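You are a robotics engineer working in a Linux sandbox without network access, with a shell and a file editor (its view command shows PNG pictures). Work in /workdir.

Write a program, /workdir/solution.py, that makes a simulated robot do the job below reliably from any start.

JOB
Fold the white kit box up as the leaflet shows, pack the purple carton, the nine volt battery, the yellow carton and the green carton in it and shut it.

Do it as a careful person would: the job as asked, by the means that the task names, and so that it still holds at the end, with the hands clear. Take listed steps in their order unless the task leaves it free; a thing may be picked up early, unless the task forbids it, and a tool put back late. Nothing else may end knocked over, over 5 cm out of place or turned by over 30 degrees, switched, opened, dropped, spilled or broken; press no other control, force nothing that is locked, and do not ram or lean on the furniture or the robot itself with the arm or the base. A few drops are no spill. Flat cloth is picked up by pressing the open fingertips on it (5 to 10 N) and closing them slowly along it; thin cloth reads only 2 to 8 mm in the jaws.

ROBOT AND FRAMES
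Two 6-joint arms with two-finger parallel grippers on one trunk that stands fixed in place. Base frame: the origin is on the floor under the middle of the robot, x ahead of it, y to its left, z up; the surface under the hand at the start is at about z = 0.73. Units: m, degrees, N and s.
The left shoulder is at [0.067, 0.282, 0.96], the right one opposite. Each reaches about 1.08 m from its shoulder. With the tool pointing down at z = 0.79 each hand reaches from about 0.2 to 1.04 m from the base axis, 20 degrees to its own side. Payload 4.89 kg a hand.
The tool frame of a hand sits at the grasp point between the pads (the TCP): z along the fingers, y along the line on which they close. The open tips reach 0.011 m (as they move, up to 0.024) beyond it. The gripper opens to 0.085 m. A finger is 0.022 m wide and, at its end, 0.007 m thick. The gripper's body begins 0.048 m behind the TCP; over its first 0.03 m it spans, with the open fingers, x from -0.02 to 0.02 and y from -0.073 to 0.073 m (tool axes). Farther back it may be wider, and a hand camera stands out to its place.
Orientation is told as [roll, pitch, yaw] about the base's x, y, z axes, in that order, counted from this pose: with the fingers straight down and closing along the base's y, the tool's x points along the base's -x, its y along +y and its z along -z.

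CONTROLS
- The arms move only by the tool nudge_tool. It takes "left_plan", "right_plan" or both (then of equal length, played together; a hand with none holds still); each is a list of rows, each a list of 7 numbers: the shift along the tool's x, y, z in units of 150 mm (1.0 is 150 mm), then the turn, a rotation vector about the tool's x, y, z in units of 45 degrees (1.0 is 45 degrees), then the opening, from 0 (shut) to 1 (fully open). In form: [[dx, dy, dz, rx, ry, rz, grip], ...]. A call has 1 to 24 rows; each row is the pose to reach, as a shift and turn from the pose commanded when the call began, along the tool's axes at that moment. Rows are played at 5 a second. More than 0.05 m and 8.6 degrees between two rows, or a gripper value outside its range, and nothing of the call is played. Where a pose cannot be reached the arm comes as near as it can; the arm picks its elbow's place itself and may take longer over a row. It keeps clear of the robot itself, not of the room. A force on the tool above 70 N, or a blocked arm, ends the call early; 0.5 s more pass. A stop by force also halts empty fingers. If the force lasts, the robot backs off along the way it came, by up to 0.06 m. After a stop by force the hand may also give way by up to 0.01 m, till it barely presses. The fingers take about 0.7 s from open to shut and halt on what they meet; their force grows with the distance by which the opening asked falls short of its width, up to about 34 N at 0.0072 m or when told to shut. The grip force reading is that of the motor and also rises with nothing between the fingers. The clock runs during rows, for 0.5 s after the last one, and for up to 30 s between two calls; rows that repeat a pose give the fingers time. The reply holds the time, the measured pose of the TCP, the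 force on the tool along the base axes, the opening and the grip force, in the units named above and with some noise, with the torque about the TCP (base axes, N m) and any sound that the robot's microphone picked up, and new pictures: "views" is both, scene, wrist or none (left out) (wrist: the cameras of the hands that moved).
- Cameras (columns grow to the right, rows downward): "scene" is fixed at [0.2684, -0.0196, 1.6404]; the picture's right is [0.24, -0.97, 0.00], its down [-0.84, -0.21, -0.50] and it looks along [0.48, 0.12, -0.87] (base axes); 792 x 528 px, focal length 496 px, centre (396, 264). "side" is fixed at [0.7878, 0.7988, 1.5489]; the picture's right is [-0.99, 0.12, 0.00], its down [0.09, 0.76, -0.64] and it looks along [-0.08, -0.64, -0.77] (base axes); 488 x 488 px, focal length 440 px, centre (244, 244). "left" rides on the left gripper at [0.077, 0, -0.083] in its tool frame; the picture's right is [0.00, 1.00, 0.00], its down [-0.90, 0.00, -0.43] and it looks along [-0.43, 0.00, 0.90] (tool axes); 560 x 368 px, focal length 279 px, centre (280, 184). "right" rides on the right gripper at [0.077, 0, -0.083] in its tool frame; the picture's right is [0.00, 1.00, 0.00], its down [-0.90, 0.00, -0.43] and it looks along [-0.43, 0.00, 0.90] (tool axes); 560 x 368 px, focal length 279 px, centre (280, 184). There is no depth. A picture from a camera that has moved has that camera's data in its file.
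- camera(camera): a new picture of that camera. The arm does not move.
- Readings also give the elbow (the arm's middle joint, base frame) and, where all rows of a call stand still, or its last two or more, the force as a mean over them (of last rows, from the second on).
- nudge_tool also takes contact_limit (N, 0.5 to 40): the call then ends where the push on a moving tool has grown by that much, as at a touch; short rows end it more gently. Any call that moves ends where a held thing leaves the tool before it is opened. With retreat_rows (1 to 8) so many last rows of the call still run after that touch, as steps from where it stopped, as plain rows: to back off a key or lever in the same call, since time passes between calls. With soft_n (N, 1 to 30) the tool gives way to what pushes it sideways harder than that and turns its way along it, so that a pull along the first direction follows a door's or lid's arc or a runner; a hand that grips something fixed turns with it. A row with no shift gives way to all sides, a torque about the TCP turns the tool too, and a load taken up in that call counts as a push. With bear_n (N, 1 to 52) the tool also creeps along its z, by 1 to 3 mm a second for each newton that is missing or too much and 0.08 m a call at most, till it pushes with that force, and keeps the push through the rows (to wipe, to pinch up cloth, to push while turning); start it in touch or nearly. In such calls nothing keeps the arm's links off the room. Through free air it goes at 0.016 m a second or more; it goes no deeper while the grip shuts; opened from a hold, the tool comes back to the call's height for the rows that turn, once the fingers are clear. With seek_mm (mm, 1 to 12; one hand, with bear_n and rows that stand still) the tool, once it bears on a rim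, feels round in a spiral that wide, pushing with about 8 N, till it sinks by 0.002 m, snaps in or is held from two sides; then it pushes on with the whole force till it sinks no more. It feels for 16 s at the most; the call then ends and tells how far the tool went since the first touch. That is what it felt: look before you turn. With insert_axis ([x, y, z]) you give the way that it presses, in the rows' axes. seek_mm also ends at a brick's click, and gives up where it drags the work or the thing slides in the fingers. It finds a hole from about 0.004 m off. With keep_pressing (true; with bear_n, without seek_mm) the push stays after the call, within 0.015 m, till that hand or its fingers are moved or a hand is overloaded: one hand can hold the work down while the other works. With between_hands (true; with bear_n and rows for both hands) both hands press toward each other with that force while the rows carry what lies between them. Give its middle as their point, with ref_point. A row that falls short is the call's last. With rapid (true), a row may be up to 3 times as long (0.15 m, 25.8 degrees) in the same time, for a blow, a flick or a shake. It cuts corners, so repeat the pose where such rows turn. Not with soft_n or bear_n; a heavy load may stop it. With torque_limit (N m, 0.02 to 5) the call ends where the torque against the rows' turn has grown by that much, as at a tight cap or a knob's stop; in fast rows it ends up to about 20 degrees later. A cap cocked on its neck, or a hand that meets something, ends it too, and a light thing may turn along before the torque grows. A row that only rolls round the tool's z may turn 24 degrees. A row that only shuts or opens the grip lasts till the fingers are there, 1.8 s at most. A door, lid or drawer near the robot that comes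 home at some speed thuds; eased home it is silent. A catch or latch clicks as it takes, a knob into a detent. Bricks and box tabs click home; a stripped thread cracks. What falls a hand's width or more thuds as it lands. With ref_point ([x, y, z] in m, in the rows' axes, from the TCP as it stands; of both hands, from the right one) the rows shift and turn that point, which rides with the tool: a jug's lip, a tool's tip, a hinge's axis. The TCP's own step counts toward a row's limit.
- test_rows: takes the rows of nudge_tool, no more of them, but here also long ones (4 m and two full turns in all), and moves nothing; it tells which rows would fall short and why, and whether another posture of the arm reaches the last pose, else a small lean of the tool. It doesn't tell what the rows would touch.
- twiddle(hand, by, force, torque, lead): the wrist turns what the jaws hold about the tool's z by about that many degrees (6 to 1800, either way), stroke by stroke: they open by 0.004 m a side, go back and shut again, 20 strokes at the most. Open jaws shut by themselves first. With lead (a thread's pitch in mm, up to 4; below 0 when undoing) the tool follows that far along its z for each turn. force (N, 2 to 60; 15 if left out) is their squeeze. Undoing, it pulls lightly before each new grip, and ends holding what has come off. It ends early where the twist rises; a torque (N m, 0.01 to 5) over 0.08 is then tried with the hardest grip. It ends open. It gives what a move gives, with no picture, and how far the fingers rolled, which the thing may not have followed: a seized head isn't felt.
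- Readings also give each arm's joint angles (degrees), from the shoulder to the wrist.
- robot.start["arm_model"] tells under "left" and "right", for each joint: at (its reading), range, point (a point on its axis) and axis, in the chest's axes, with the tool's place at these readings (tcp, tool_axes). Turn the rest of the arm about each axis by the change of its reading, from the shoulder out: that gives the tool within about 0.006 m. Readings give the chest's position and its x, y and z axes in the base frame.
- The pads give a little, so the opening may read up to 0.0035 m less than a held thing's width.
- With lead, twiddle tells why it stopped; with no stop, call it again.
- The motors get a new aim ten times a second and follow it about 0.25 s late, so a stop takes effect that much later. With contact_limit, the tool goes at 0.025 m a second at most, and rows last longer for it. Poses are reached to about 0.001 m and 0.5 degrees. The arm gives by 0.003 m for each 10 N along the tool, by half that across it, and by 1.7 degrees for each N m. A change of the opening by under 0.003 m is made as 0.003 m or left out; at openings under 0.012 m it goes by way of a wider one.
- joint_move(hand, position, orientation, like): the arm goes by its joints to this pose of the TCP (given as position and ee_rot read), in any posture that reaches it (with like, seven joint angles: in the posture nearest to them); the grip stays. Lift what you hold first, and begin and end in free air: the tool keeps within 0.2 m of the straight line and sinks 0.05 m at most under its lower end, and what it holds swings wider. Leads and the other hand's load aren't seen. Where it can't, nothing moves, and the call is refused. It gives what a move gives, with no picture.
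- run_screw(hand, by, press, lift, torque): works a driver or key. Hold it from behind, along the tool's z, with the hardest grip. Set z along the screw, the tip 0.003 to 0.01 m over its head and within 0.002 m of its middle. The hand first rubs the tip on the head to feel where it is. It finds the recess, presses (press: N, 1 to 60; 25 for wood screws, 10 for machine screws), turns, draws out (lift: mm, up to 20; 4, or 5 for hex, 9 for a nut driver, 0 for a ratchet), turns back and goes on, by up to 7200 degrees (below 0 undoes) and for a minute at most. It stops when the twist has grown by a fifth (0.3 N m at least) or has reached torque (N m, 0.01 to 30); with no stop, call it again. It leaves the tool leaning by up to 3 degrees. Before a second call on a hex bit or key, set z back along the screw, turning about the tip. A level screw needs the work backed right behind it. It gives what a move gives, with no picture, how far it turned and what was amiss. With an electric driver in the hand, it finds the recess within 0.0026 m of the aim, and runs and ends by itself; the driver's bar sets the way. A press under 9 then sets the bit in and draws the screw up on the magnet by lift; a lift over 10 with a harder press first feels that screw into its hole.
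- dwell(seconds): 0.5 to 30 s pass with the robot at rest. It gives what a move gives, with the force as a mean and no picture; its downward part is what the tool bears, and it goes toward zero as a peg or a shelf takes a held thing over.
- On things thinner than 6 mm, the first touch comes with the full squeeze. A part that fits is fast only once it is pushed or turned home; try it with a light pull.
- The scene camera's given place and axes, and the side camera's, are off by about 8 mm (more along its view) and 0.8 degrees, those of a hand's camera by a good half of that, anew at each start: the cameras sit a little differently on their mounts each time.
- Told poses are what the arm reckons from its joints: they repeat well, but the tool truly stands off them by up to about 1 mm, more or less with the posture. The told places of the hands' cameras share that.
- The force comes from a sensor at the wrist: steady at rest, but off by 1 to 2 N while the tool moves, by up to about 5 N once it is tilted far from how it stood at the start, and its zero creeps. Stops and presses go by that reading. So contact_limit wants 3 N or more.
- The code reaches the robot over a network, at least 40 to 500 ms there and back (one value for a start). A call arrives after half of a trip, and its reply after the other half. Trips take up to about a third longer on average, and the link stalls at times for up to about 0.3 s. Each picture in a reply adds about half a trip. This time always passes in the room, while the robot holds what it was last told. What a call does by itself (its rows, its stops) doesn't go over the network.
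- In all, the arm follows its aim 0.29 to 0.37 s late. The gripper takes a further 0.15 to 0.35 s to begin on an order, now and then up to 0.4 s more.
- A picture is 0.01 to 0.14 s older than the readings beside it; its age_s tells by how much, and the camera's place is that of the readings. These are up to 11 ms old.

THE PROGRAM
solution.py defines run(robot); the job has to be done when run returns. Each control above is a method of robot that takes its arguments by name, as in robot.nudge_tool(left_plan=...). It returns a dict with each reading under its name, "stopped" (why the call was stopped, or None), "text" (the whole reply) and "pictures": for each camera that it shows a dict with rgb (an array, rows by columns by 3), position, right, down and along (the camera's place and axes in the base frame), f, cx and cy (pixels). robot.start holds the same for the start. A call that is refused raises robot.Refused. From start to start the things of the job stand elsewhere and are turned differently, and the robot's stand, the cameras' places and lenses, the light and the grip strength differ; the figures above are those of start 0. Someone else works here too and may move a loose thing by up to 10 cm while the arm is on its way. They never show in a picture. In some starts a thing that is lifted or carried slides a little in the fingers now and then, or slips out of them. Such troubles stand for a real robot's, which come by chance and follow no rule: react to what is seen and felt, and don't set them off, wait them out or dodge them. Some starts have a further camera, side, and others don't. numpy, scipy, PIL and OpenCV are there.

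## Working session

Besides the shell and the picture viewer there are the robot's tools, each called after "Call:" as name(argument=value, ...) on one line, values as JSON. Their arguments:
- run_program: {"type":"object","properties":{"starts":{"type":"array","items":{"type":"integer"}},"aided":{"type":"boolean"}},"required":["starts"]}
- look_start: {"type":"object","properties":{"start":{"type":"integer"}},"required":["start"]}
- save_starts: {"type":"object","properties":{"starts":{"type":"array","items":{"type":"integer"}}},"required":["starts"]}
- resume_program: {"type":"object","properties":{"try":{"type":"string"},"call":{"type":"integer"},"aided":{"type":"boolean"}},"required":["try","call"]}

Start 0 reads:
time_s: 0.0
left_position: [0.5387, 0.3089, 1.0442]
left_ee_rot: [0.0, 0.0, 0.0]
left_wrist_force: [0.0, 0.0, 0.0]
left_torque: [0.0, 0.0, 0.0]
left_width: 0.0851
left_grasp_force: 0.0
left_joint angles: [-2.7, -0.9, 0.0, 105.4, 104.5, 90.0, -2.7]
left_elbow: [0.0539, 0.4131, 1.3851]
right_position: [0.6377, -0.2011, 0.9894]
right_ee_rot: [0.0, 0.0, -0.1]
right_wrist_force: [0.0, 0.0, 0.0]
right_torque: [0.0, 0.0, 0.0]
right_width: 0.0851
right_grasp_force: 0.1
right_joint angles: [8.2, 18.4, 0.0, 91.3, 109.6, 90.0, 8.3]
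right_elbow: [0.192, -0.3941, 1.3629]
chest position: [-0.0, 0.0, 0.96]
chest axes: [[1.0, 0.0, 0.0], [0.0, 1.0, 0.0], [0.0, 0.0, 1.0]]
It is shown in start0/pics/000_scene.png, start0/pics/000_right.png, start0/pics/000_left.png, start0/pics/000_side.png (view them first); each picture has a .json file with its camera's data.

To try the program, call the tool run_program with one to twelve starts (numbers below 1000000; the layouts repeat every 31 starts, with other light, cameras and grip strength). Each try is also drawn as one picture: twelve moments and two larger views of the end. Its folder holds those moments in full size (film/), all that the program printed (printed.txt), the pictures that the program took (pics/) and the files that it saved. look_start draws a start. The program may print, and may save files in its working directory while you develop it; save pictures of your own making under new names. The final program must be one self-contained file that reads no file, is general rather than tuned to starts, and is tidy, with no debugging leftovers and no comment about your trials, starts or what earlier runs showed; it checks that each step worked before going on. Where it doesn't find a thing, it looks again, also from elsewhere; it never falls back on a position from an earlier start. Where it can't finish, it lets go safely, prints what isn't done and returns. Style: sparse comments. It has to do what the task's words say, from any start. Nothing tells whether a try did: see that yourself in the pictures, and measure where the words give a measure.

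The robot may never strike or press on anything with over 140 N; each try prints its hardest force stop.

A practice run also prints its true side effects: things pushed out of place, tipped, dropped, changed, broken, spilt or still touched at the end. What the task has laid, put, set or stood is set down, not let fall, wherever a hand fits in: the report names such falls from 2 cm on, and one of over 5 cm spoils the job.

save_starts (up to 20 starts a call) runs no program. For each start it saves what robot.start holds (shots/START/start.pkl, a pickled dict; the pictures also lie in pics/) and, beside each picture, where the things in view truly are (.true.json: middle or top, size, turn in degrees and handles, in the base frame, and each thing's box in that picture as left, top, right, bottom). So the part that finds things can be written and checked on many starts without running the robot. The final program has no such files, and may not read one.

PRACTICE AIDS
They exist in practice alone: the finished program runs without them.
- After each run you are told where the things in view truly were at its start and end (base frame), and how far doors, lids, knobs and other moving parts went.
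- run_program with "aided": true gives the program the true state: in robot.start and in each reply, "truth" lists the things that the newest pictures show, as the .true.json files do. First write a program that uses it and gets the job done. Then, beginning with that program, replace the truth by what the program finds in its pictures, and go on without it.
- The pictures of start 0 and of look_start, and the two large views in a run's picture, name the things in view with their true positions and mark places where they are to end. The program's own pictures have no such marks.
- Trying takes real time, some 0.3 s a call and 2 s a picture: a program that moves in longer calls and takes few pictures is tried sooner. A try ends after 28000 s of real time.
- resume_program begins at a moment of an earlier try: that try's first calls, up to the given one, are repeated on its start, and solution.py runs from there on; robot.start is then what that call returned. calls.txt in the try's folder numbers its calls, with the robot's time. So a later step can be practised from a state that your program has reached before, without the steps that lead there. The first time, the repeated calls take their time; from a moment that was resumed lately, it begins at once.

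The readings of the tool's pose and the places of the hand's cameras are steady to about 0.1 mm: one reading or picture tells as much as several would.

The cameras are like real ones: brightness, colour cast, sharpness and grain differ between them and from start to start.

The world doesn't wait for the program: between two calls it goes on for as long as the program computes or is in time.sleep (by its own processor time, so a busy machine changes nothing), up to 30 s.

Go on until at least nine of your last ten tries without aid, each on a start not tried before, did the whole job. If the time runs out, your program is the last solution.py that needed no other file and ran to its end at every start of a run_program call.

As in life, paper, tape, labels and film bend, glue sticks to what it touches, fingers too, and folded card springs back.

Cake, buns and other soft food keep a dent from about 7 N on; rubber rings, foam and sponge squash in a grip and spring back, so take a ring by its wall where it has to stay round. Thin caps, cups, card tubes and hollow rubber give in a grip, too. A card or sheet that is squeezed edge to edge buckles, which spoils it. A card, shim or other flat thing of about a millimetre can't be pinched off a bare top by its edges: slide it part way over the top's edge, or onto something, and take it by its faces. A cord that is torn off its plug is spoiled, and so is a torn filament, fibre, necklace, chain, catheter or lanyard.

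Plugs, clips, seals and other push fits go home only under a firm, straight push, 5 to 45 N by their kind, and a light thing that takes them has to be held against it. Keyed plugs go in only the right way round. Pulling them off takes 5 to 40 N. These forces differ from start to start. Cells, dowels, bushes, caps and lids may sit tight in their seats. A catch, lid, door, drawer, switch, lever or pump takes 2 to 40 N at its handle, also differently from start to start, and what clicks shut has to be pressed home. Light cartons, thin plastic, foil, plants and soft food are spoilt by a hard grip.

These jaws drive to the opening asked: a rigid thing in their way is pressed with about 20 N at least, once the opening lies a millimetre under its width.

```bash
cd /workdir; ls -laR . | head -50; nproc; free -g; python3 -c "import numpy, scipy, cv2, PIL; print(numpy.__version__, scipy.__version__, cv2.__version__, PIL.__version__)"; python3 --version; pip list 2>/dev/null
```

```text
.:
total 16
drwxr-xr-x  4 agent agent 4096 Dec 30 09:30 .
drwxr-xr-x 22 root  root  4096 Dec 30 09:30 ..
drwxr-xr-x  2 agent agent 4096 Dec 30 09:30 pics
drwxr-xr-x  3 agent agent 4096 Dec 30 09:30 start0

./pics:
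total 8
drwxr-xr-x 2 agent agent 4096 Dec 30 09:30 .
drwxr-xr-x 4 agent agent 4096 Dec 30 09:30 ..

./start0:
total 12
drwxr-xr-x 3 agent agent 4096 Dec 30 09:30 .
drwxr-xr-x 4 agent agent 4096 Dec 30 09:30 ..
drwxr-xr-x 2 agent agent 4096 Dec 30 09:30 pics

./start0/pics:
total 1596
drwxr-xr-x 2 agent agent   4096 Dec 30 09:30 .
drwxr-xr-x 3 agent agent   4096 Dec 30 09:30 ..
-rw-r--r-- 1 agent agent    194 Jan  1  1970 000_left.json
-rw-r--r-- 1 agent agent 338797 Jan  1  1970 000_left.png
-rw-r--r-- 1 agent agent    195 Jan  1  1970 000_right.json
-rw-r--r-- 1 agent agent 334856 Jan  1  1970 000_right.png
-rw-r--r-- 1 agent agent    197 Jan  1  1970 000_scene.json
-rw-r--r-- 1 agent agent 589646 Jan  1  1970 000_scene.png
-rw-r--r-- 1 agent agent    198 Jan  1  1970 000_side.json
-rw-r--r-- 1 agent agent 343394 Jan  1  1970 000_side.png
2
               total        used        free      shared  buff/cache   available
Mem:               3           0           3           0           0           3
Swap:              0           0           0
2.3.5 1.16.1 4.12.0 12.3.0
Python 3.13.15
```

View /workdir/start0/pics/000_scene.png

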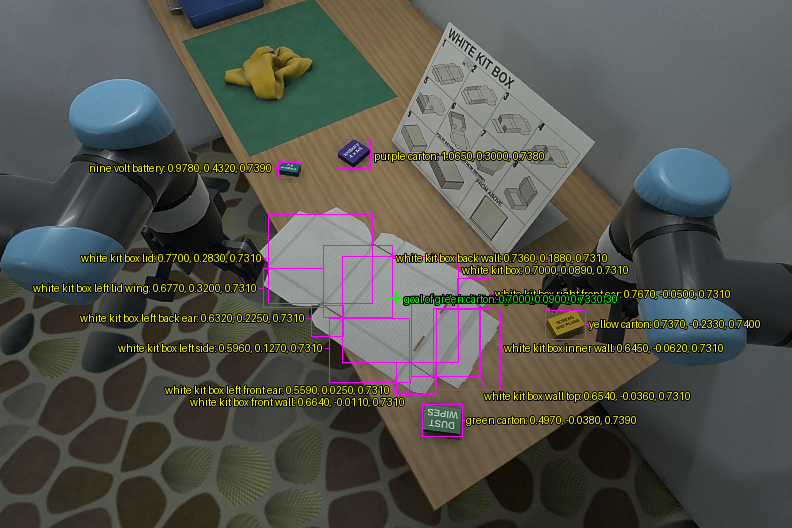

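View /workdir/start0/pics/000_right.png

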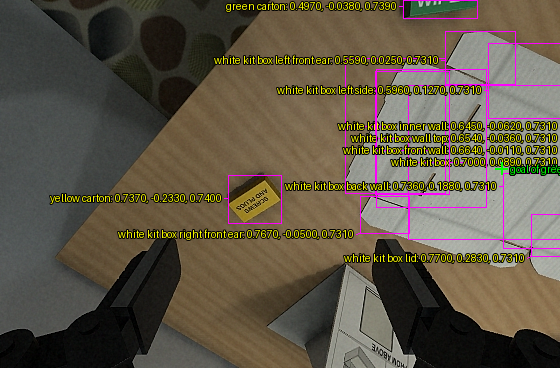

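View /workdir/start0/pics/000_left.png

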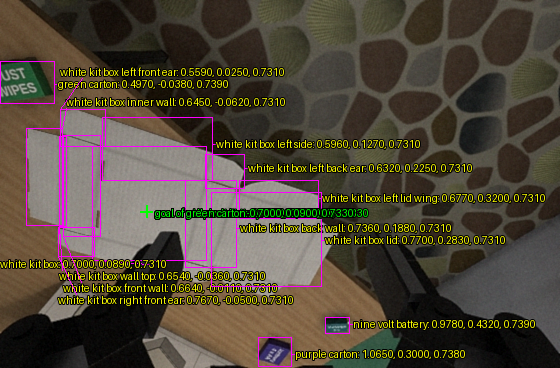

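View /workdir/start0/pics/000_side.png

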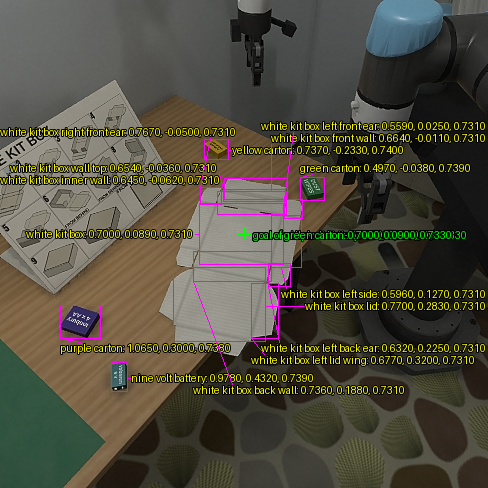

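Call:
save_starts(starts=[0,1,2,3,4,5,6,7,8,9,10,11,12,13,14,15,16,17,18,19])

```text
shots/0: start.pkl, pics/000_scene.true.json, pics/000_right.true.json, pics/000_left.true.json, pics/000_side.true.json
shots/1: start.pkl, pics/000_scene.true.json, pics/000_right.true.json, pics/000_left.true.json, pics/000_side.true.json
shots/2: start.pkl, pics/000_scene.true.json, pics/000_right.true.json, pics/000_left.true.json, pics/000_side.true.json
shots/3: start.pkl, pics/000_scene.true.json, pics/000_right.true.json, pics/000_left.true.json, pics/000_side.true.json
shots/4: start.pkl, pics/000_scene.true.json, pics/000_right.true.json, pics/000_left.true.json, pics/000_side.true.json
shots/5: start.pkl, pics/000_scene.true.json, pics/000_right.true.json, pics/000_left.true.json, pics/000_side.true.json
shots/6: start.pkl, pics/000_scene.true.json, pics/000_right.true.json, pics/000_left.true.json, pics/000_side.true.json
shots/7: start.pkl, pics/000_scene.true.json, pics/000_right.true.json, pics/000_left.true.json, pics/000_side.true.json
shots/8: start.pkl, pics/000_scene.true.json, pics/000_right.true.json, pics/000_left.true.json, pics/000_side.true.json
shots/9: start.pkl, pics/000_scene.true.json, pics/000_right.true.json, pics/000_left.true.json, pics/000_side.true.json
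shots/10: start.pkl, pics/000_scene.true.json, pics/000_right.true.json, pics/000_left.true.json, pics/000_side.true.json
shots/11: start.pkl, pics/000_scene.true.json, pics/000_right.true.json, pics/000_left.true.json, pics/000_side.true.json
shots/12: start.pkl, pics/000_scene.true.json, pics/000_right.true.json, pics/000_left.true.json, pics/000_side.true.json
shots/13: start.pkl, pics/000_scene.true.json, pics/000_right.true.json, pics/000_left.true.json, pics/000_side.true.json
shots/14: start.pkl, pics/000_scene.true.json, pics/000_right.true.json, pics/000_left.true.json, pics/000_side.true.json
shots/15: start.pkl, pics/000_scene.true.json, pics/000_right.true.json, pics/000_left.true.json, pics/000_side.true.json
shots/16: start.pkl, pics/000_scene.true.json, pics/000_right.true.json, pics/000_left.true.json, pics/000_side.true.json
shots/17: start.pkl, pics/000_scene.true.json, pics/000_right.true.json, pics/000_left.true.json, pics/000_side.true.json
shots/18: start.pkl, pics/000_scene.true.json, pics/000_right.true.json, pics/000_left.true.json, pics/000_side.true.json
shots/19: start.pkl, pics/000_scene.true.json, pics/000_right.true.json, pics/000_left.true.json, pics/000_side.true.json
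```

```bash
cd /workdir; cat start0/pics/*.json; ls -R shots | head -40
```

```text
{"position": [0.4616, 0.3088, 1.126], "right": [-0.0011, 1.0, 0.0005], "down": [0.9032, 0.0007, 0.4291], "along": [0.4291, 0.0009, -0.9032], "f": 279.0, "cx": 280.0, "cy": 184.0, "age_s": 0.094}{"position": [0.5609, -0.2005, 1.0721], "right": [0.001, 1.0, 0.0009], "down": [0.9032, -0.0013, 0.4293], "along": [0.4293, 0.0004, -0.9032], "f": 279.0, "cx": 280.0, "cy": 184.0, "age_s": 0.107}{"position": [0.2684, -0.0196, 1.6404], "right": [0.2421, -0.9702, 0.0], "down": [-0.8403, -0.2097, -0.4999], "along": [0.485, 0.121, -0.8661], "f": 496.4, "cx": 396.0, "cy": 264.0, "age_s": 0.085}{"position": [0.7878, 0.7988, 1.5489], "right": [-0.9927, 0.1208, 0.0], "down": [0.0927, 0.7616, -0.6414], "along": [-0.0775, -0.6367, -0.7672], "f": 440.4, "cx": 244.0, "cy": 244.0, "age_s": 0.087}shots:
0
1
10
11
12
13
14
15
16
17
18
19
2
3
4
5
6
7
8
9

shots/0:
pics
start.pkl

shots/0/pics:
000_left.json
000_left.png
000_left.true.json
000_right.json
000_right.png
000_right.true.json
000_scene.json
000_scene.png
000_scene.true.json
000_side.json
000_side.png
000_side.true.json
```

```bash
cd /workdir; cat shots/0/pics/000_scene.true.json | python3 -m json.tool | head -300 | tr -d '\n ' ; echo; python3 -c "
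import pickle
s=pickle.load(open('shots/0/start.pkl','rb'))
for k,v in s.items():
    if k!='pictures': print(k, v)
    else: print({a:list(b.keys()) for a,b in v.items()})
"
```

```text
{"time_s":0.0,"things":[{"name":"whitekitbox","centre":[0.7,0.089,0.731],"size":[0.173,0.163,0.003],"yaw":-20.0,"tilt":0,"foot_top_z":[0.73,0.733],"box":[342,256,458,362]},{"name":"purplecarton","centre":[1.065,0.3,0.738],"size":[0.06,0.053,0.017],"yaw":-26.0,"tilt":0,"foot_top_z":[0.73,0.747],"box":[337,139,370,168]},{"name":"whitekitboxinside","top":[0.7,0.09,0.733],"size":[0.146,0.126],"yaw":-20.0},{"name":"ninevoltbattery","centre":[0.978,0.432,0.739],"size":[0.049,0.026,0.018],"yaw":94.0,"tilt":0,"foot_top_z":[0.73,0.747],"box":[278,162,301,177]},{"name":"yellowcarton","centre":[0.737,-0.233,0.74],"size":[0.062,0.036,0.02],"yaw":-55.0,"tilt":0,"foot_top_z":[0.73,0.75],"box":[545,310,585,339]},{"name":"greencarton","centre":[0.497,-0.038,0.739],"size":[0.066,0.044,0.018],"yaw":97.0,"tilt":0,"foot_top_z":[0.73,0.748],"box":[422,404,462,436]},{"name":"whitekitboxinnerwall","centre":[0.645,-0.062,0.731],"handles":[[0.64,-0.076,0.731]],"moves":"turns","axis":[-0.94,0.34,0.0],"pivot":[0.653,-0.039,0.731],"now":-0.0,"shut_open":[90.0,0.0],"box":[436,309,500,389]},{"name":"whitekitboxwalltop","centre":[0.654,-0.036,0.731],"moves":"turns","axis":[-0.94,0.34,0.0],"pivot":[0.656,-0.033,0.731],"now":-0.0,"shut_open":[90.0,0.0],"box":[433,308,480,376]},{"name":"whitekitboxfrontwall","centre":[0.664,-0.011,0.731],"moves":"turns","axis":[-0.94,0.34,0.0],"pivot":[0.672,0.012,0.731],"now":-0.0,"shut_open":[90.0,0.0],"box":[411,295,479,376]},{"name":"whitekitboxrightfrontear","centre":[0.767,-0.05,0.731],"handles":[[0.755,-0.07,0.731]],"moves":"turns","axis":[-0.94,0.34,0.0],"pivot":[0.778,-0.023,0.731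],"now":-0.0,"shut_open":[90.0,0.0],"box":[457,278,491,308]},{"name":"whitekitboxleftbackear","centre":[0.632,0.225,0.731],"handles":[[0.648,0.241,0.731]],"moves":"turns","axis":[0.94,-0.34,0.0],"pivot":[0.622,0.2,0.731],
stopped None
text time_s: 0.0
left_position: [0.5387, 0.3089, 1.0442]
left_ee_rot: [0.0, 0.0, 0.0]
left_wrist_force: [0.0, 0.0, 0.0]
left_torque: [0.0, 0.0, 0.0]
left_width: 0.0851
left_grasp_force: 0.0
left_joint angles: [-2.7, -0.9, 0.0, 105.4, 104.5, 90.0, -2.7]
left_elbow: [0.0539, 0.4131, 1.3851]
right_position: [0.6377, -0.2011, 0.9894]
right_ee_rot: [0.0, 0.0, -0.1]
right_wrist_force: [0.0, 0.0, 0.0]
right_torque: [0.0, 0.0, 0.0]
right_width: 0.0851
right_grasp_force: 0.1
right_joint angles: [8.2, 18.4, 0.0, 91.3, 109.6, 90.0, 8.3]
right_elbow: [0.192, -0.3941, 1.3629]
chest position: [-0.0, 0.0, 0.96]
chest axes: [[1.0, 0.0, 0.0], [0.0, 1.0, 0.0], [0.0, 0.0, 1.0]]
time_s 0.0
left_position [0.5387, 0.3089, 1.0442]
left_ee_rot [0.0, 0.0, 0.0]
left_wrist_force [0.0, 0.0, 0.0]
left_torque [0.0, 0.0, 0.0]
left_width 0.0851
left_grasp_force 0.0
left_joint angles [-2.7, -0.9, 0.0, 105.4, 104.5, 90.0, -2.7]
left_elbow [0.0539, 0.4131, 1.3851]
right_position [0.6377, -0.2011, 0.9894]
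right_ee_rot [0.0, 0.0, -0.1]
right_wrist_force [0.0, 0.0, 0.0]
right_torque [0.0, 0.0, 0.0]
right_width 0.0851
right_grasp_force 0.1
right_joint angles [8.2, 18.4, 0.0, 91.3, 109.6, 90.0, 8.3]
right_elbow [0.192, -0.3941, 1.3629]
chest position [-0.0, 0.0, 0.96]
chest axes [[1.0, 0.0, 0.0], [0.0, 1.0, 0.0], [0.0, 0.0, 1.0]]
{'scene': ['position', 'right', 'down', 'along', 'f', 'cx', 'cy', 'age_s', 'rgb'], 'right': ['position', 'right', 'down', 'along', 'f', 'cx', 'cy', 'age_s', 'rgb'], 'left': ['position', 'right', 'down', 'along', 'f', 'cx', 'cy', 'age_s', 'rgb'], 'side': ['position', 'right', 'down', 'along', 'f', 'cx', 'cy', 'age_s', 'rgb']}
arm_model {'left': {'at': [-2.73, -0.87, 0.0, 105.44, 104.55, 90.0, -2.74], 'range': [[-170.0, 170.0], [-95.0, 112.0], [0.0, 0.0], [2.0, 164.0], [-66.0, 273.0], [-170.0, 170.0], [-175.0, 175.0]], 'point': [[0.06, 0.42, 0.0], [0.0666, 0.2822, 0.0], [0.0666, 0.2822, 0.0], [0.0539, 0.4127, 0.425], [0.4329, 0.4308, 0.3263], [0.4389, 0.3039, 0.3263], [0.5388, 0.3087, 0.2262]], 'axis': [[0.0, 0.0, -1.0], [-0.0477, 0.9989, 0.0], [0.0, 0.0, 0.0], [-0.0477, 0.9989, 0.0], [0.0477, -0.9989, 0.0], [0.9989, 0.0477, -0.0005], [0.0005, 0.0001, 1.0]], 'slides': [False, False, False, False, False, False, False], 'tcp': [0.5387, 0.3087, 0.0842], 'tool_axes': [[-1.0, 0.0001, 0.0005], [0.0001, 1.0, -0.0001], [-0.0005, -0.0001, -1.0]]}, 'right': {'at': [8.22, 18.37, 0.0, 91.27, 109.61, 89.98, 8.32], 'range': [[-170.0, 170.0], [-95.0, 112.0], [0.0, 0.0], [2.0, 164.0], [-66.0, 273.0], [-170.0, 170.0], [-175.0, 175.0]], 'point': [[0.06, -0.42, 0.0], [0.0403, -0.2834, 0.0], [0.0403, -0.2834, 0.0], [0.1915, -0.3939, 0.4034], [0.5569, -0.3411, 0.2716], [0.5388, -0.2154, 0.2716], [0.6377, -0.2011, 0.1716]], 'axis': [[0.0, 0.0, 1.0], [-0.143, 0.9897, 0.0], [0.0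, 0.0, 0.0], [-0.143, 0.9897, 0.0], [0.143, -0.9897, 0.0], [-0.9897, -0.143, 0.0004], [-0.0005, 0.0003, -1.0]], 'slides': [False, False, False, False, False, False, False], 'tcp': [0.6376, -0.2011, 0.0295], 'tool_axes': [[-1.0, 0.0018, 0.0005], [0.0018, 1.0, 0.0003], [-0.0005, 0.0003, -1.0]]}}
```

Call:
save_starts(starts=[20,21,22,23,24,25,26,27,28,29,30])

```text
shots/20: start.pkl, pics/000_scene.true.json, pics/000_right.true.json, pics/000_left.true.json, pics/000_side.true.json
shots/21: start.pkl, pics/000_scene.true.json, pics/000_right.true.json, pics/000_left.true.json, pics/000_side.true.json
shots/22: start.pkl, pics/000_scene.true.json, pics/000_right.true.json, pics/000_left.true.json, pics/000_side.true.json
shots/23: start.pkl, pics/000_scene.true.json, pics/000_right.true.json, pics/000_left.true.json, pics/000_side.true.json
shots/24: start.pkl, pics/000_scene.true.json, pics/000_right.true.json, pics/000_left.true.json, pics/000_side.true.json
shots/25: start.pkl, pics/000_scene.true.json, pics/000_right.true.json, pics/000_left.true.json, pics/000_side.true.json
shots/26: start.pkl, pics/000_scene.true.json, pics/000_right.true.json, pics/000_left.true.json, pics/000_side.true.json
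shots/27: start.pkl, pics/000_scene.true.json, pics/000_right.true.json, pics/000_left.true.json, pics/000_side.true.json
shots/28: start.pkl, pics/000_scene.true.json, pics/000_right.true.json, pics/000_left.true.json, pics/000_side.true.json
shots/29: start.pkl, pics/000_scene.true.json, pics/000_right.true.json, pics/000_left.true.json, pics/000_side.true.json
shots/30: start.pkl, pics/000_scene.true.json, pics/000_right.true.json, pics/000_left.true.json, pics/000_side.true.json
```

View /workdir/shots/0/pics/000_scene.png

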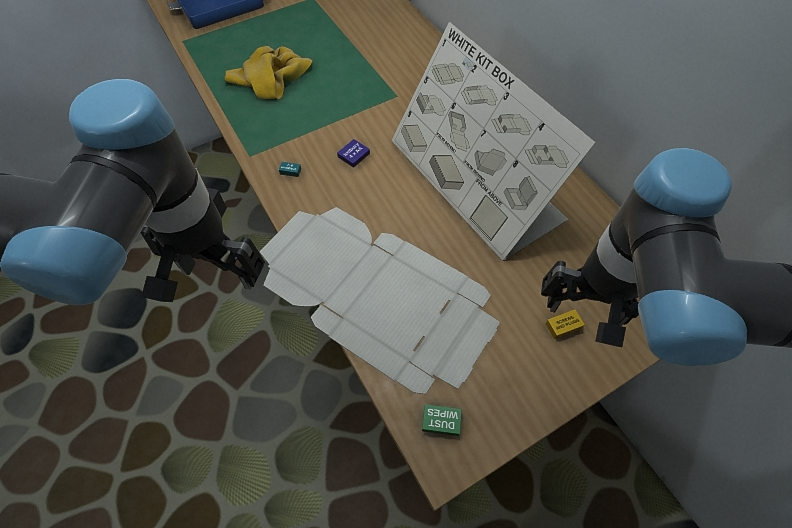

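```bash
cd /workdir; python3 -c "
import json,glob
seen={}
for f in sorted(glob.glob('shots/0/pics/*.true.json')):
    for t in json.load(open(f))['things']:
        t.pop('box',None)
        seen[t['name']]=t
for t in seen.values(): print(t)
print()
for s in range(31):
    seen={}
    for f in sorted(glob.glob(f'shots/{s}/pics/*.true.json')):
        for t in json.load(open(f))['things']:
            seen[t['name']]=t
    b=seen['white kit box']
    print(s,b['centre'],b['size'],b['yaw'],seen.get('white kit box inside',{}).get('size'),[ (k,v['centre'],v['size'],v['yaw']) for k,v in seen.items() if 'kit box' not in k])
"
python3 -c "
from PIL import Image
for k,r in enumerate([range(0,12),range(12,24),range(24,31)]):
    im=Image.new('RGB',(528*4,352*3))
    for i,s in enumerate(r):
        im.paste(Image.open(f'/workdir/shots/{s}/pics/000_scene.png').resize((528,352)),((i%4)*528,(i//4)*352))
    im.save(f'/tmp/m{k}.png')
"
```

```text
{'name': 'white kit box', 'centre': [0.7, 0.089, 0.731], 'size': [0.173, 0.163, 0.003], 'yaw': -20.0, 'tilt': 0, 'foot_top_z': [0.73, 0.733]}
{'name': 'purple carton', 'centre': [1.065, 0.3, 0.738], 'size': [0.06, 0.053, 0.017], 'yaw': -26.0, 'tilt': 0, 'foot_top_z': [0.73, 0.747]}
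{'name': 'white kit box inside', 'top': [0.7, 0.09, 0.733], 'size': [0.146, 0.126], 'yaw': -20.0}
{'name': 'nine volt battery', 'centre': [0.978, 0.432, 0.739], 'size': [0.049, 0.026, 0.018], 'yaw': 94.0, 'tilt': 0, 'foot_top_z': [0.73, 0.747]}
{'name': 'yellow carton', 'centre': [0.737, -0.233, 0.74], 'size': [0.062, 0.036, 0.02], 'yaw': -55.0, 'tilt': 0, 'foot_top_z': [0.73, 0.75]}
{'name': 'green carton', 'centre': [0.497, -0.038, 0.739], 'size': [0.066, 0.044, 0.018], 'yaw': 97.0, 'tilt': 0, 'foot_top_z': [0.73, 0.748]}
{'name': 'white kit box inner wall', 'centre': [0.645, -0.062, 0.731], 'handles': [[0.64, -0.076, 0.731]], 'moves': 'turns', 'axis': [-0.94, 0.34, 0.0], 'pivot': [0.653, -0.039, 0.731], 'now': -0.0, 'shut_open': [90.0, 0.0]}
{'name': 'white kit box wall top', 'centre': [0.654, -0.036, 0.731], 'moves': 'turns', 'axis': [-0.94, 0.34, 0.0], 'pivot': [0.656, -0.033, 0.731], 'now': -0.0, 'shut_open': [90.0, 0.0]}
{'name': 'white kit box front wall', 'centre': [0.664, -0.011, 0.731], 'moves': 'turns', 'axis': [-0.94, 0.34, 0.0], 'pivot': [0.672, 0.012, 0.731], 'now': -0.0, 'shut_open': [90.0, 0.0]}
{'name': 'white kit box right front ear', 'centre': [0.767, -0.05, 0.731], 'handles': [[0.755, -0.07, 0.731]], 'moves': 'turns', 'axis': [-0.94, 0.34, 0.0], 'pivot': [0.778, -0.023, 0.731], 'now': -0.0, 'shut_open': [90.0, 0.0]}
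{'name': 'white kit box left back ear', 'centre': [0.632, 0.225, 0.731], 'handles': [[0.648, 0.241, 0.731]], 'moves': 'turns', 'axis': [0.94, -0.34, 0.0], 'pivot': [0.622, 0.2, 0.731], 'now': 0.0, 'shut_open': [90.0, 0.0]}
{'name': 'white kit box left lid wing', 'centre': [0.677, 0.32, 0.731], 'handles': [[0.668, 0.335, 0.731]], 'moves': 'turns', 'axis': [0.34, 0.94, 0.0], 'pivot': [0.693, 0.311, 0.731], 'now': 0.0, 'shut_open': [90.0, 0.0]}
{'name': 'white kit box left front ear', 'centre': [0.559, 0.025, 0.731], 'handles': [[0.561, 0.001, 0.731]], 'moves': 'turns', 'axis': [-0.94, 0.34, 0.0], 'pivot': [0.568, 0.053, 0.731], 'now': -0.0, 'shut_open': [90.0, 0.0]}
{'name': 'white kit box left side', 'centre': [0.596, 0.127, 0.731], 'moves': 'turns', 'axis': [0.34, 0.94, 0.0], 'pivot': [0.618, 0.118, 0.731], 'now': 0.0, 'shut_open': [90.0, 0.0]}
{'name': 'white kit box back wall', 'centre': [0.736, 0.188, 0.731], 'moves': 'turns', 'axis': [0.94, -0.34, 0.0], 'pivot': [0.728, 0.165, 0.731], 'now': -0.0, 'shut_open': [90.0, 0.0]}
{'name': 'white kit box lid', 'centre': [0.77, 0.283, 0.731], 'moves': 'turns', 'axis': [0.94, -0.34, 0.0], 'pivot': [0.744, 0.211, 0.731], 'now': -0.0, 'shut_open': [90.0, 0.0]}

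0 [0.7, 0.089, 0.731] [0.173, 0.163, 0.003] -20.0 [0.146, 0.126] [('purple carton', [1.065, 0.3, 0.738], [0.06, 0.053, 0.017], -26.0), ('nine volt battery', [0.978, 0.432, 0.739], [0.049, 0.026, 0.018], 94.0), ('yellow carton', [0.737, -0.233, 0.74], [0.062, 0.036, 0.02], -55.0), ('green carton', [0.497, -0.038, 0.739], [0.066, 0.044, 0.018], 97.0)]
1 [0.807, -0.085, 0.731] [0.173, 0.163, 0.003] -6.0 [0.146, 0.126] [('purple carton', [0.703, 0.222, 0.738], [0.06, 0.053, 0.017], -73.0), ('nine volt battery', [0.807, 0.389, 0.739], [0.049, 0.026, 0.018], -176.0), ('yellow carton', [0.809, -0.352, 0.74], [0.062, 0.036, 0.02], 62.0), ('green carton', [0.981, -0.355, 0.739], [0.066, 0.044, 0.018], 15.0)]
2 [0.821, -0.085, 0.731] [0.173, 0.163, 0.003] 33.0 [0.146, 0.126] [('purple carton', [0.74, 0.268, 0.738], [0.06, 0.053, 0.017], -138.0), ('nine volt battery', [0.871, 0.352, 0.739], [0.049, 0.026, 0.018], -73.0), ('yellow carton', [1.057, -0.31, 0.74], [0.062, 0.036, 0.02], 31.0), ('green carton', [0.715, -0.322, 0.739], [0.066, 0.044, 0.018], 124.0)]
3 [0.826, 0.022, 0.731] [0.173, 0.163, 0.003] 141.0 [0.146, 0.126] [('purple carton', [0.813, 0.401, 0.738], [0.06, 0.053, 0.017], -69.0), ('nine volt battery', [0.74, 0.323, 0.739], [0.049, 0.026, 0.018], 7.0), ('yellow carton', [0.656, -0.321, 0.74], [0.062, 0.036, 0.02], -145.0), ('green carton', [0.833, -0.289, 0.739], [0.066, 0.044, 0.018], -161.0)]
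4 [0.8, -0.065, 0.731] [0.173, 0.163, 0.003] -8.0 [0.146, 0.126] [('purple carton', [1.051, 0.299, 0.738], [0.06, 0.053, 0.017], -176.0), ('nine volt battery', [0.739, 0.451, 0.739], [0.049, 0.026, 0.018], -1.0), ('yellow carton', [0.859, -0.324, 0.74], [0.062, 0.036, 0.02], 61.0), ('green carton', [0.993, -0.3, 0.739], [0.066, 0.044, 0.018], -169.0)]
5 [0.77, -0.026, 0.731] [0.173, 0.163, 0.003] 7.0 [0.146, 0.126] [('purple carton', [0.708, 0.347, 0.738], [0.06, 0.053, 0.017], 65.0), ('nine volt battery', [0.862, 0.291, 0.739], [0.049, 0.026, 0.018], 1.0), ('yellow carton', [0.689, -0.303, 0.74], [0.062, 0.036, 0.02], 10.0), ('green carton', [0.857, -0.271, 0.739], [0.066, 0.044, 0.018], 46.0)]
6 [0.744, 0.046, 0.731] [0.173, 0.163, 0.003] -32.0 [0.146, 0.126] [('purple carton', [0.667, 0.446, 0.738], [0.06, 0.053, 0.017], -179.0), ('nine volt battery', [0.865, 0.412, 0.739], [0.049, 0.026, 0.018], -88.0), ('yellow carton', [0.774, -0.219, 0.74], [0.062, 0.036, 0.02], 102.0), ('green carton', [0.912, -0.198, 0.739], [0.066, 0.044, 0.018], 8.0)]
7 [0.802, -0.063, 0.731] [0.173, 0.163, 0.003] 8.0 [0.146, 0.126] [('purple carton', [0.93, 0.307, 0.738], [0.06, 0.053, 0.017], 40.0), ('nine volt battery', [0.668, 0.257, 0.739], [0.049, 0.026, 0.018], 115.0), ('yellow carton', [0.671, -0.292, 0.74], [0.062, 0.036, 0.02], 119.0), ('green carton', [0.87, -0.329, 0.739], [0.066, 0.044, 0.018], 150.0)]
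8 [0.814, -0.147, 0.731] [0.173, 0.163, 0.003] 26.0 [0.146, 0.126] [('purple carton', [0.737, 0.322, 0.738], [0.06, 0.053, 0.017], -6.0), ('nine volt battery', [0.749, 0.218, 0.739], [0.049, 0.026, 0.018], -87.0), ('yellow carton', [0.71, -0.387, 0.74], [0.062, 0.036, 0.02], -59.0), ('green carton', [0.888, -0.378, 0.739], [0.066, 0.044, 0.018], 151.0)]
9 [0.768, -0.161, 0.731] [0.173, 0.163, 0.003] 19.0 [0.146, 0.126] [('purple carton', [0.997, 0.217, 0.738], [0.06, 0.053, 0.017], -39.0), ('nine volt battery', [0.885, 0.217, 0.739], [0.049, 0.026, 0.018], 149.0), ('yellow carton', [0.764, -0.413, 0.74], [0.062, 0.036, 0.02], 150.0), ('green carton', [0.858, -0.412, 0.739], [0.066, 0.044, 0.018], -78.0)]
10 [0.757, 0.058, 0.731] [0.173, 0.163, 0.003] -13.0 [0.146, 0.126] [('purple carton', [0.632, 0.333, 0.738], [0.06, 0.053, 0.017], 162.0), ('nine volt battery', [0.764, 0.438, 0.739], [0.049, 0.026, 0.018], 97.0), ('yellow carton', [0.762, -0.197, 0.74], [0.062, 0.036, 0.02], 49.0), ('green carton', [0.861, -0.171, 0.739], [0.066, 0.044, 0.018], 79.0)]
11 [0.819, -0.097, 0.731] [0.173, 0.163, 0.003] 21.0 [0.146, 0.126] [('purple carton', [0.844, 0.336, 0.738], [0.06, 0.053, 0.017], -102.0), ('nine volt battery', [0.898, 0.196, 0.739], [0.049, 0.026, 0.018], -154.0), ('yellow carton', [0.657, -0.139, 0.74], [0.062, 0.036, 0.02], 111.0), ('green carton', [0.979, -0.339, 0.739], [0.066, 0.044, 0.018], -20.0)]
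12 [0.707, -0.146, 0.731] [0.173, 0.163, 0.003] -1.0 [0.146, 0.126] [('purple carton', [0.747, 0.307, 0.738], [0.06, 0.053, 0.017], 92.0), ('nine volt battery', [0.856, 0.183, 0.739], [0.049, 0.026, 0.018], 153.0), ('yellow carton', [0.865, -0.356, 0.74], [0.062, 0.036, 0.02], -74.0), ('green carton', [0.696, -0.397, 0.739], [0.066, 0.044, 0.018], -124.0)]
13 [0.761, -0.006, 0.731] [0.173, 0.163, 0.003] -31.0 [0.146, 0.126] [('purple carton', [0.857, 0.376, 0.738], [0.06, 0.053, 0.017], -141.0), ('nine volt battery', [0.718, 0.317, 0.739], [0.049, 0.026, 0.018], 83.0), ('yellow carton', [0.714, -0.307, 0.74], [0.062, 0.036, 0.02], 34.0), ('green carton', [0.857, -0.254, 0.739], [0.066, 0.044, 0.018], 98.0)]
14 [0.783, -0.067, 0.731] [0.173, 0.163, 0.003] 0.0 [0.146, 0.126] [('purple carton', [0.755, 0.301, 0.738], [0.06, 0.053, 0.017], 124.0), ('nine volt battery', [0.935, 0.329, 0.739], [0.049, 0.026, 0.018], -139.0), ('yellow carton', [0.729, -0.305, 0.74], [0.062, 0.036, 0.02], 39.0), ('green carton', [0.946, -0.368, 0.739], [0.066, 0.044, 0.018], 58.0)]
15 [0.777, -0.089, 0.731] [0.173, 0.163, 0.003] 19.0 [0.146, 0.126] [('purple carton', [0.922, 0.31, 0.738], [0.06, 0.053, 0.017], -52.0), ('nine volt battery', [0.7, 0.391, 0.739], [0.049, 0.026, 0.018], -169.0), ('yellow carton', [0.801, -0.373, 0.74], [0.062, 0.036, 0.02], -78.0), ('green carton', [0.921, -0.365, 0.739], [0.066, 0.044, 0.018], -25.0)]
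16 [0.774, -0.025, 0.731] [0.173, 0.163, 0.003] -34.0 [0.146, 0.126] [('purple carton', [0.664, 0.344, 0.738], [0.06, 0.053, 0.017], -45.0), ('nine volt battery', [0.816, 0.318, 0.739], [0.049, 0.026, 0.018], -102.0), ('yellow carton', [0.668, -0.317, 0.74], [0.062, 0.036, 0.02], 31.0), ('green carton', [0.788, -0.27, 0.739], [0.066, 0.044, 0.018], 153.0)]
17 [0.751, -0.052, 0.731] [0.173, 0.163, 0.003] 1.0 [0.146, 0.126] [('purple carton', [0.714, 0.401, 0.738], [0.06, 0.053, 0.017], 54.0), ('nine volt battery', [0.808, 0.37, 0.739], [0.049, 0.026, 0.018], -48.0), ('yellow carton', [0.79, -0.356, 0.74], [0.062, 0.036, 0.02], -171.0), ('green carton', [0.676, -0.321, 0.739], [0.066, 0.044, 0.018], -65.0)]
18 [0.785, -0.08, 0.731] [0.173, 0.163, 0.003] 15.0 [0.146, 0.126] [('purple carton', [0.918, 0.284, 0.738], [0.06, 0.053, 0.017], -165.0), ('nine volt battery', [0.761, 0.371, 0.739], [0.049, 0.026, 0.018], -164.0), ('yellow carton', [0.756, -0.351, 0.74], [0.062, 0.036, 0.02], -29.0), ('green carton', [0.87, -0.364, 0.739], [0.066, 0.044, 0.018], 28.0)]
19 [0.842, -0.226, 0.731] [0.173, 0.163, 0.003] 27.0 [0.146, 0.126] [('purple carton', [0.728, 0.306, 0.738], [0.06, 0.053, 0.017], -20.0), ('nine volt battery', [0.878, 0.166, 0.739], [0.049, 0.026, 0.018], 177.0), ('yellow carton', [0.691, -0.401, 0.74], [0.062, 0.036, 0.02], 59.0), ('green carton', [0.87, -0.467, 0.739], [0.066, 0.044, 0.018], 15.0)]
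20 [0.858, 0.061, 0.731] [0.173, 0.163, 0.003] 142.0 [0.146, 0.126] [('purple carton', [0.775, 0.343, 0.738], [0.06, 0.053, 0.017], -167.0), ('nine volt battery', [0.889, 0.403, 0.739], [0.049, 0.026, 0.018], -66.0), ('yellow carton', [0.794, -0.268, 0.74], [0.062, 0.036, 0.02], 132.0), ('green carton', [0.905, -0.279, 0.739], [0.066, 0.044, 0.018], 68.0)]
21 [0.788, -0.074, 0.731] [0.173, 0.163, 0.003] -28.0 [0.146, 0.126] [('purple carton', [0.677, 0.273, 0.738], [0.06, 0.053, 0.017], 147.0), ('nine volt battery', [0.974, 0.29, 0.739], [0.049, 0.026, 0.018], 41.0), ('yellow carton', [0.62, -0.043, 0.74], [0.062, 0.036, 0.02], -93.0), ('green carton', [0.903, -0.363, 0.739], [0.066, 0.044, 0.018], 118.0)]
22 [0.812, 0.038, 0.731] [0.173, 0.163, 0.003] 26.0 [0.146, 0.126] [('purple carton', [0.668, 0.443, 0.738], [0.06, 0.053, 0.017], 59.0), ('nine volt battery', [0.885, 0.419, 0.739], [0.049, 0.026, 0.018], 13.0), ('yellow carton', [0.639, -0.1, 0.74], [0.062, 0.036, 0.02], -72.0), ('green carton', [0.728, -0.234, 0.739], [0.066, 0.044, 0.018], -25.0)]
23 [0.772, 0.057, 0.731] [0.173, 0.163, 0.003] 0.0 [0.146, 0.126] [('purple carton', [0.715, 0.422, 0.738], [0.06, 0.053, 0.017], -27.0), ('nine volt battery', [0.986, 0.319, 0.739], [0.049, 0.026, 0.018], -118.0), ('yellow carton', [0.701, -0.217, 0.74], [0.062, 0.036, 0.02], -119.0), ('green carton', [0.864, -0.237, 0.739], [0.066, 0.044, 0.018], 20.0)]
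24 [0.822, -0.165, 0.731] [0.173, 0.163, 0.003] -4.0 [0.146, 0.126] [('purple carton', [0.788, 0.318, 0.738], [0.06, 0.053, 0.017], 161.0), ('nine volt battery', [0.845, 0.246, 0.739], [0.049, 0.026, 0.018], -162.0), ('yellow carton', [0.65, -0.34, 0.74], [0.062, 0.036, 0.02], 161.0), ('green carton', [0.912, -0.423, 0.739], [0.066, 0.044, 0.018], -163.0)]
25 [0.77, -0.043, 0.731] [0.173, 0.163, 0.003] -6.0 [0.146, 0.126] [('purple carton', [0.993, 0.296, 0.738], [0.06, 0.053, 0.017], 8.0), ('nine volt battery', [0.906, 0.336, 0.739], [0.049, 0.026, 0.018], 6.0), ('yellow carton', [0.767, -0.407, 0.74], [0.062, 0.036, 0.02], -97.0), ('green carton', [0.925, -0.377, 0.739], [0.066, 0.044, 0.018], -76.0)]
26 [0.759, -0.169, 0.731] [0.173, 0.163, 0.003] -42.0 [0.146, 0.126] [('purple carton', [0.706, 0.333, 0.738], [0.06, 0.053, 0.017], -49.0), ('nine volt battery', [0.71, 0.107, 0.739], [0.049, 0.026, 0.018], -88.0), ('yellow carton', [0.711, -0.421, 0.74], [0.062, 0.036, 0.02], 60.0), ('green carton', [0.903, -0.381, 0.739], [0.066, 0.044, 0.018], -70.0)]
27 [0.715, 0.001, 0.731] [0.173, 0.163, 0.003] 1.0 [0.146, 0.126] [('purple carton', [0.746, 0.389, 0.738], [0.06, 0.053, 0.017], -17.0), ('nine volt battery', [0.886, 0.259, 0.739], [0.049, 0.026, 0.018], -178.0), ('yellow carton', [0.976, -0.226, 0.74], [0.062, 0.036, 0.02], -3.0), ('green carton', [0.792, -0.255, 0.739], [0.066, 0.044, 0.018], -25.0)]
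28 [0.783, 0.025, 0.731] [0.173, 0.163, 0.003] -6.0 [0.146, 0.126] [('purple carton', [0.749, 0.498, 0.738], [0.06, 0.053, 0.017], 160.0), ('nine volt battery', [0.627, 0.241, 0.739], [0.049, 0.026, 0.018], -136.0), ('yellow carton', [0.676, -0.279, 0.74], [0.062, 0.036, 0.02], 22.0), ('green carton', [0.932, -0.218, 0.739], [0.066, 0.044, 0.018], 167.0)]
29 [0.821, -0.106, 0.731] [0.173, 0.163, 0.003] 3.0 [0.146, 0.126] [('purple carton', [0.77, 0.417, 0.738], [0.06, 0.053, 0.017], -41.0), ('nine volt battery', [0.619, 0.124, 0.739], [0.049, 0.026, 0.018], -51.0), ('yellow carton', [0.655, -0.34, 0.74], [0.062, 0.036, 0.02], 175.0), ('green carton', [0.925, -0.355, 0.739], [0.066, 0.044, 0.018], 13.0)]
30 [0.833, -0.106, 0.731] [0.173, 0.163, 0.003] 26.0 [0.146, 0.126] [('purple carton', [0.827, 0.347, 0.738], [0.06, 0.053, 0.017], -98.0), ('nine volt battery', [0.723, 0.346, 0.739], [0.049, 0.026, 0.018], -101.0), ('yellow carton', [0.724, -0.364, 0.74], [0.062, 0.036, 0.02], -153.0), ('green carton', [0.825, -0.376, 0.739], [0.066, 0.044, 0.018], -114.0)]
```

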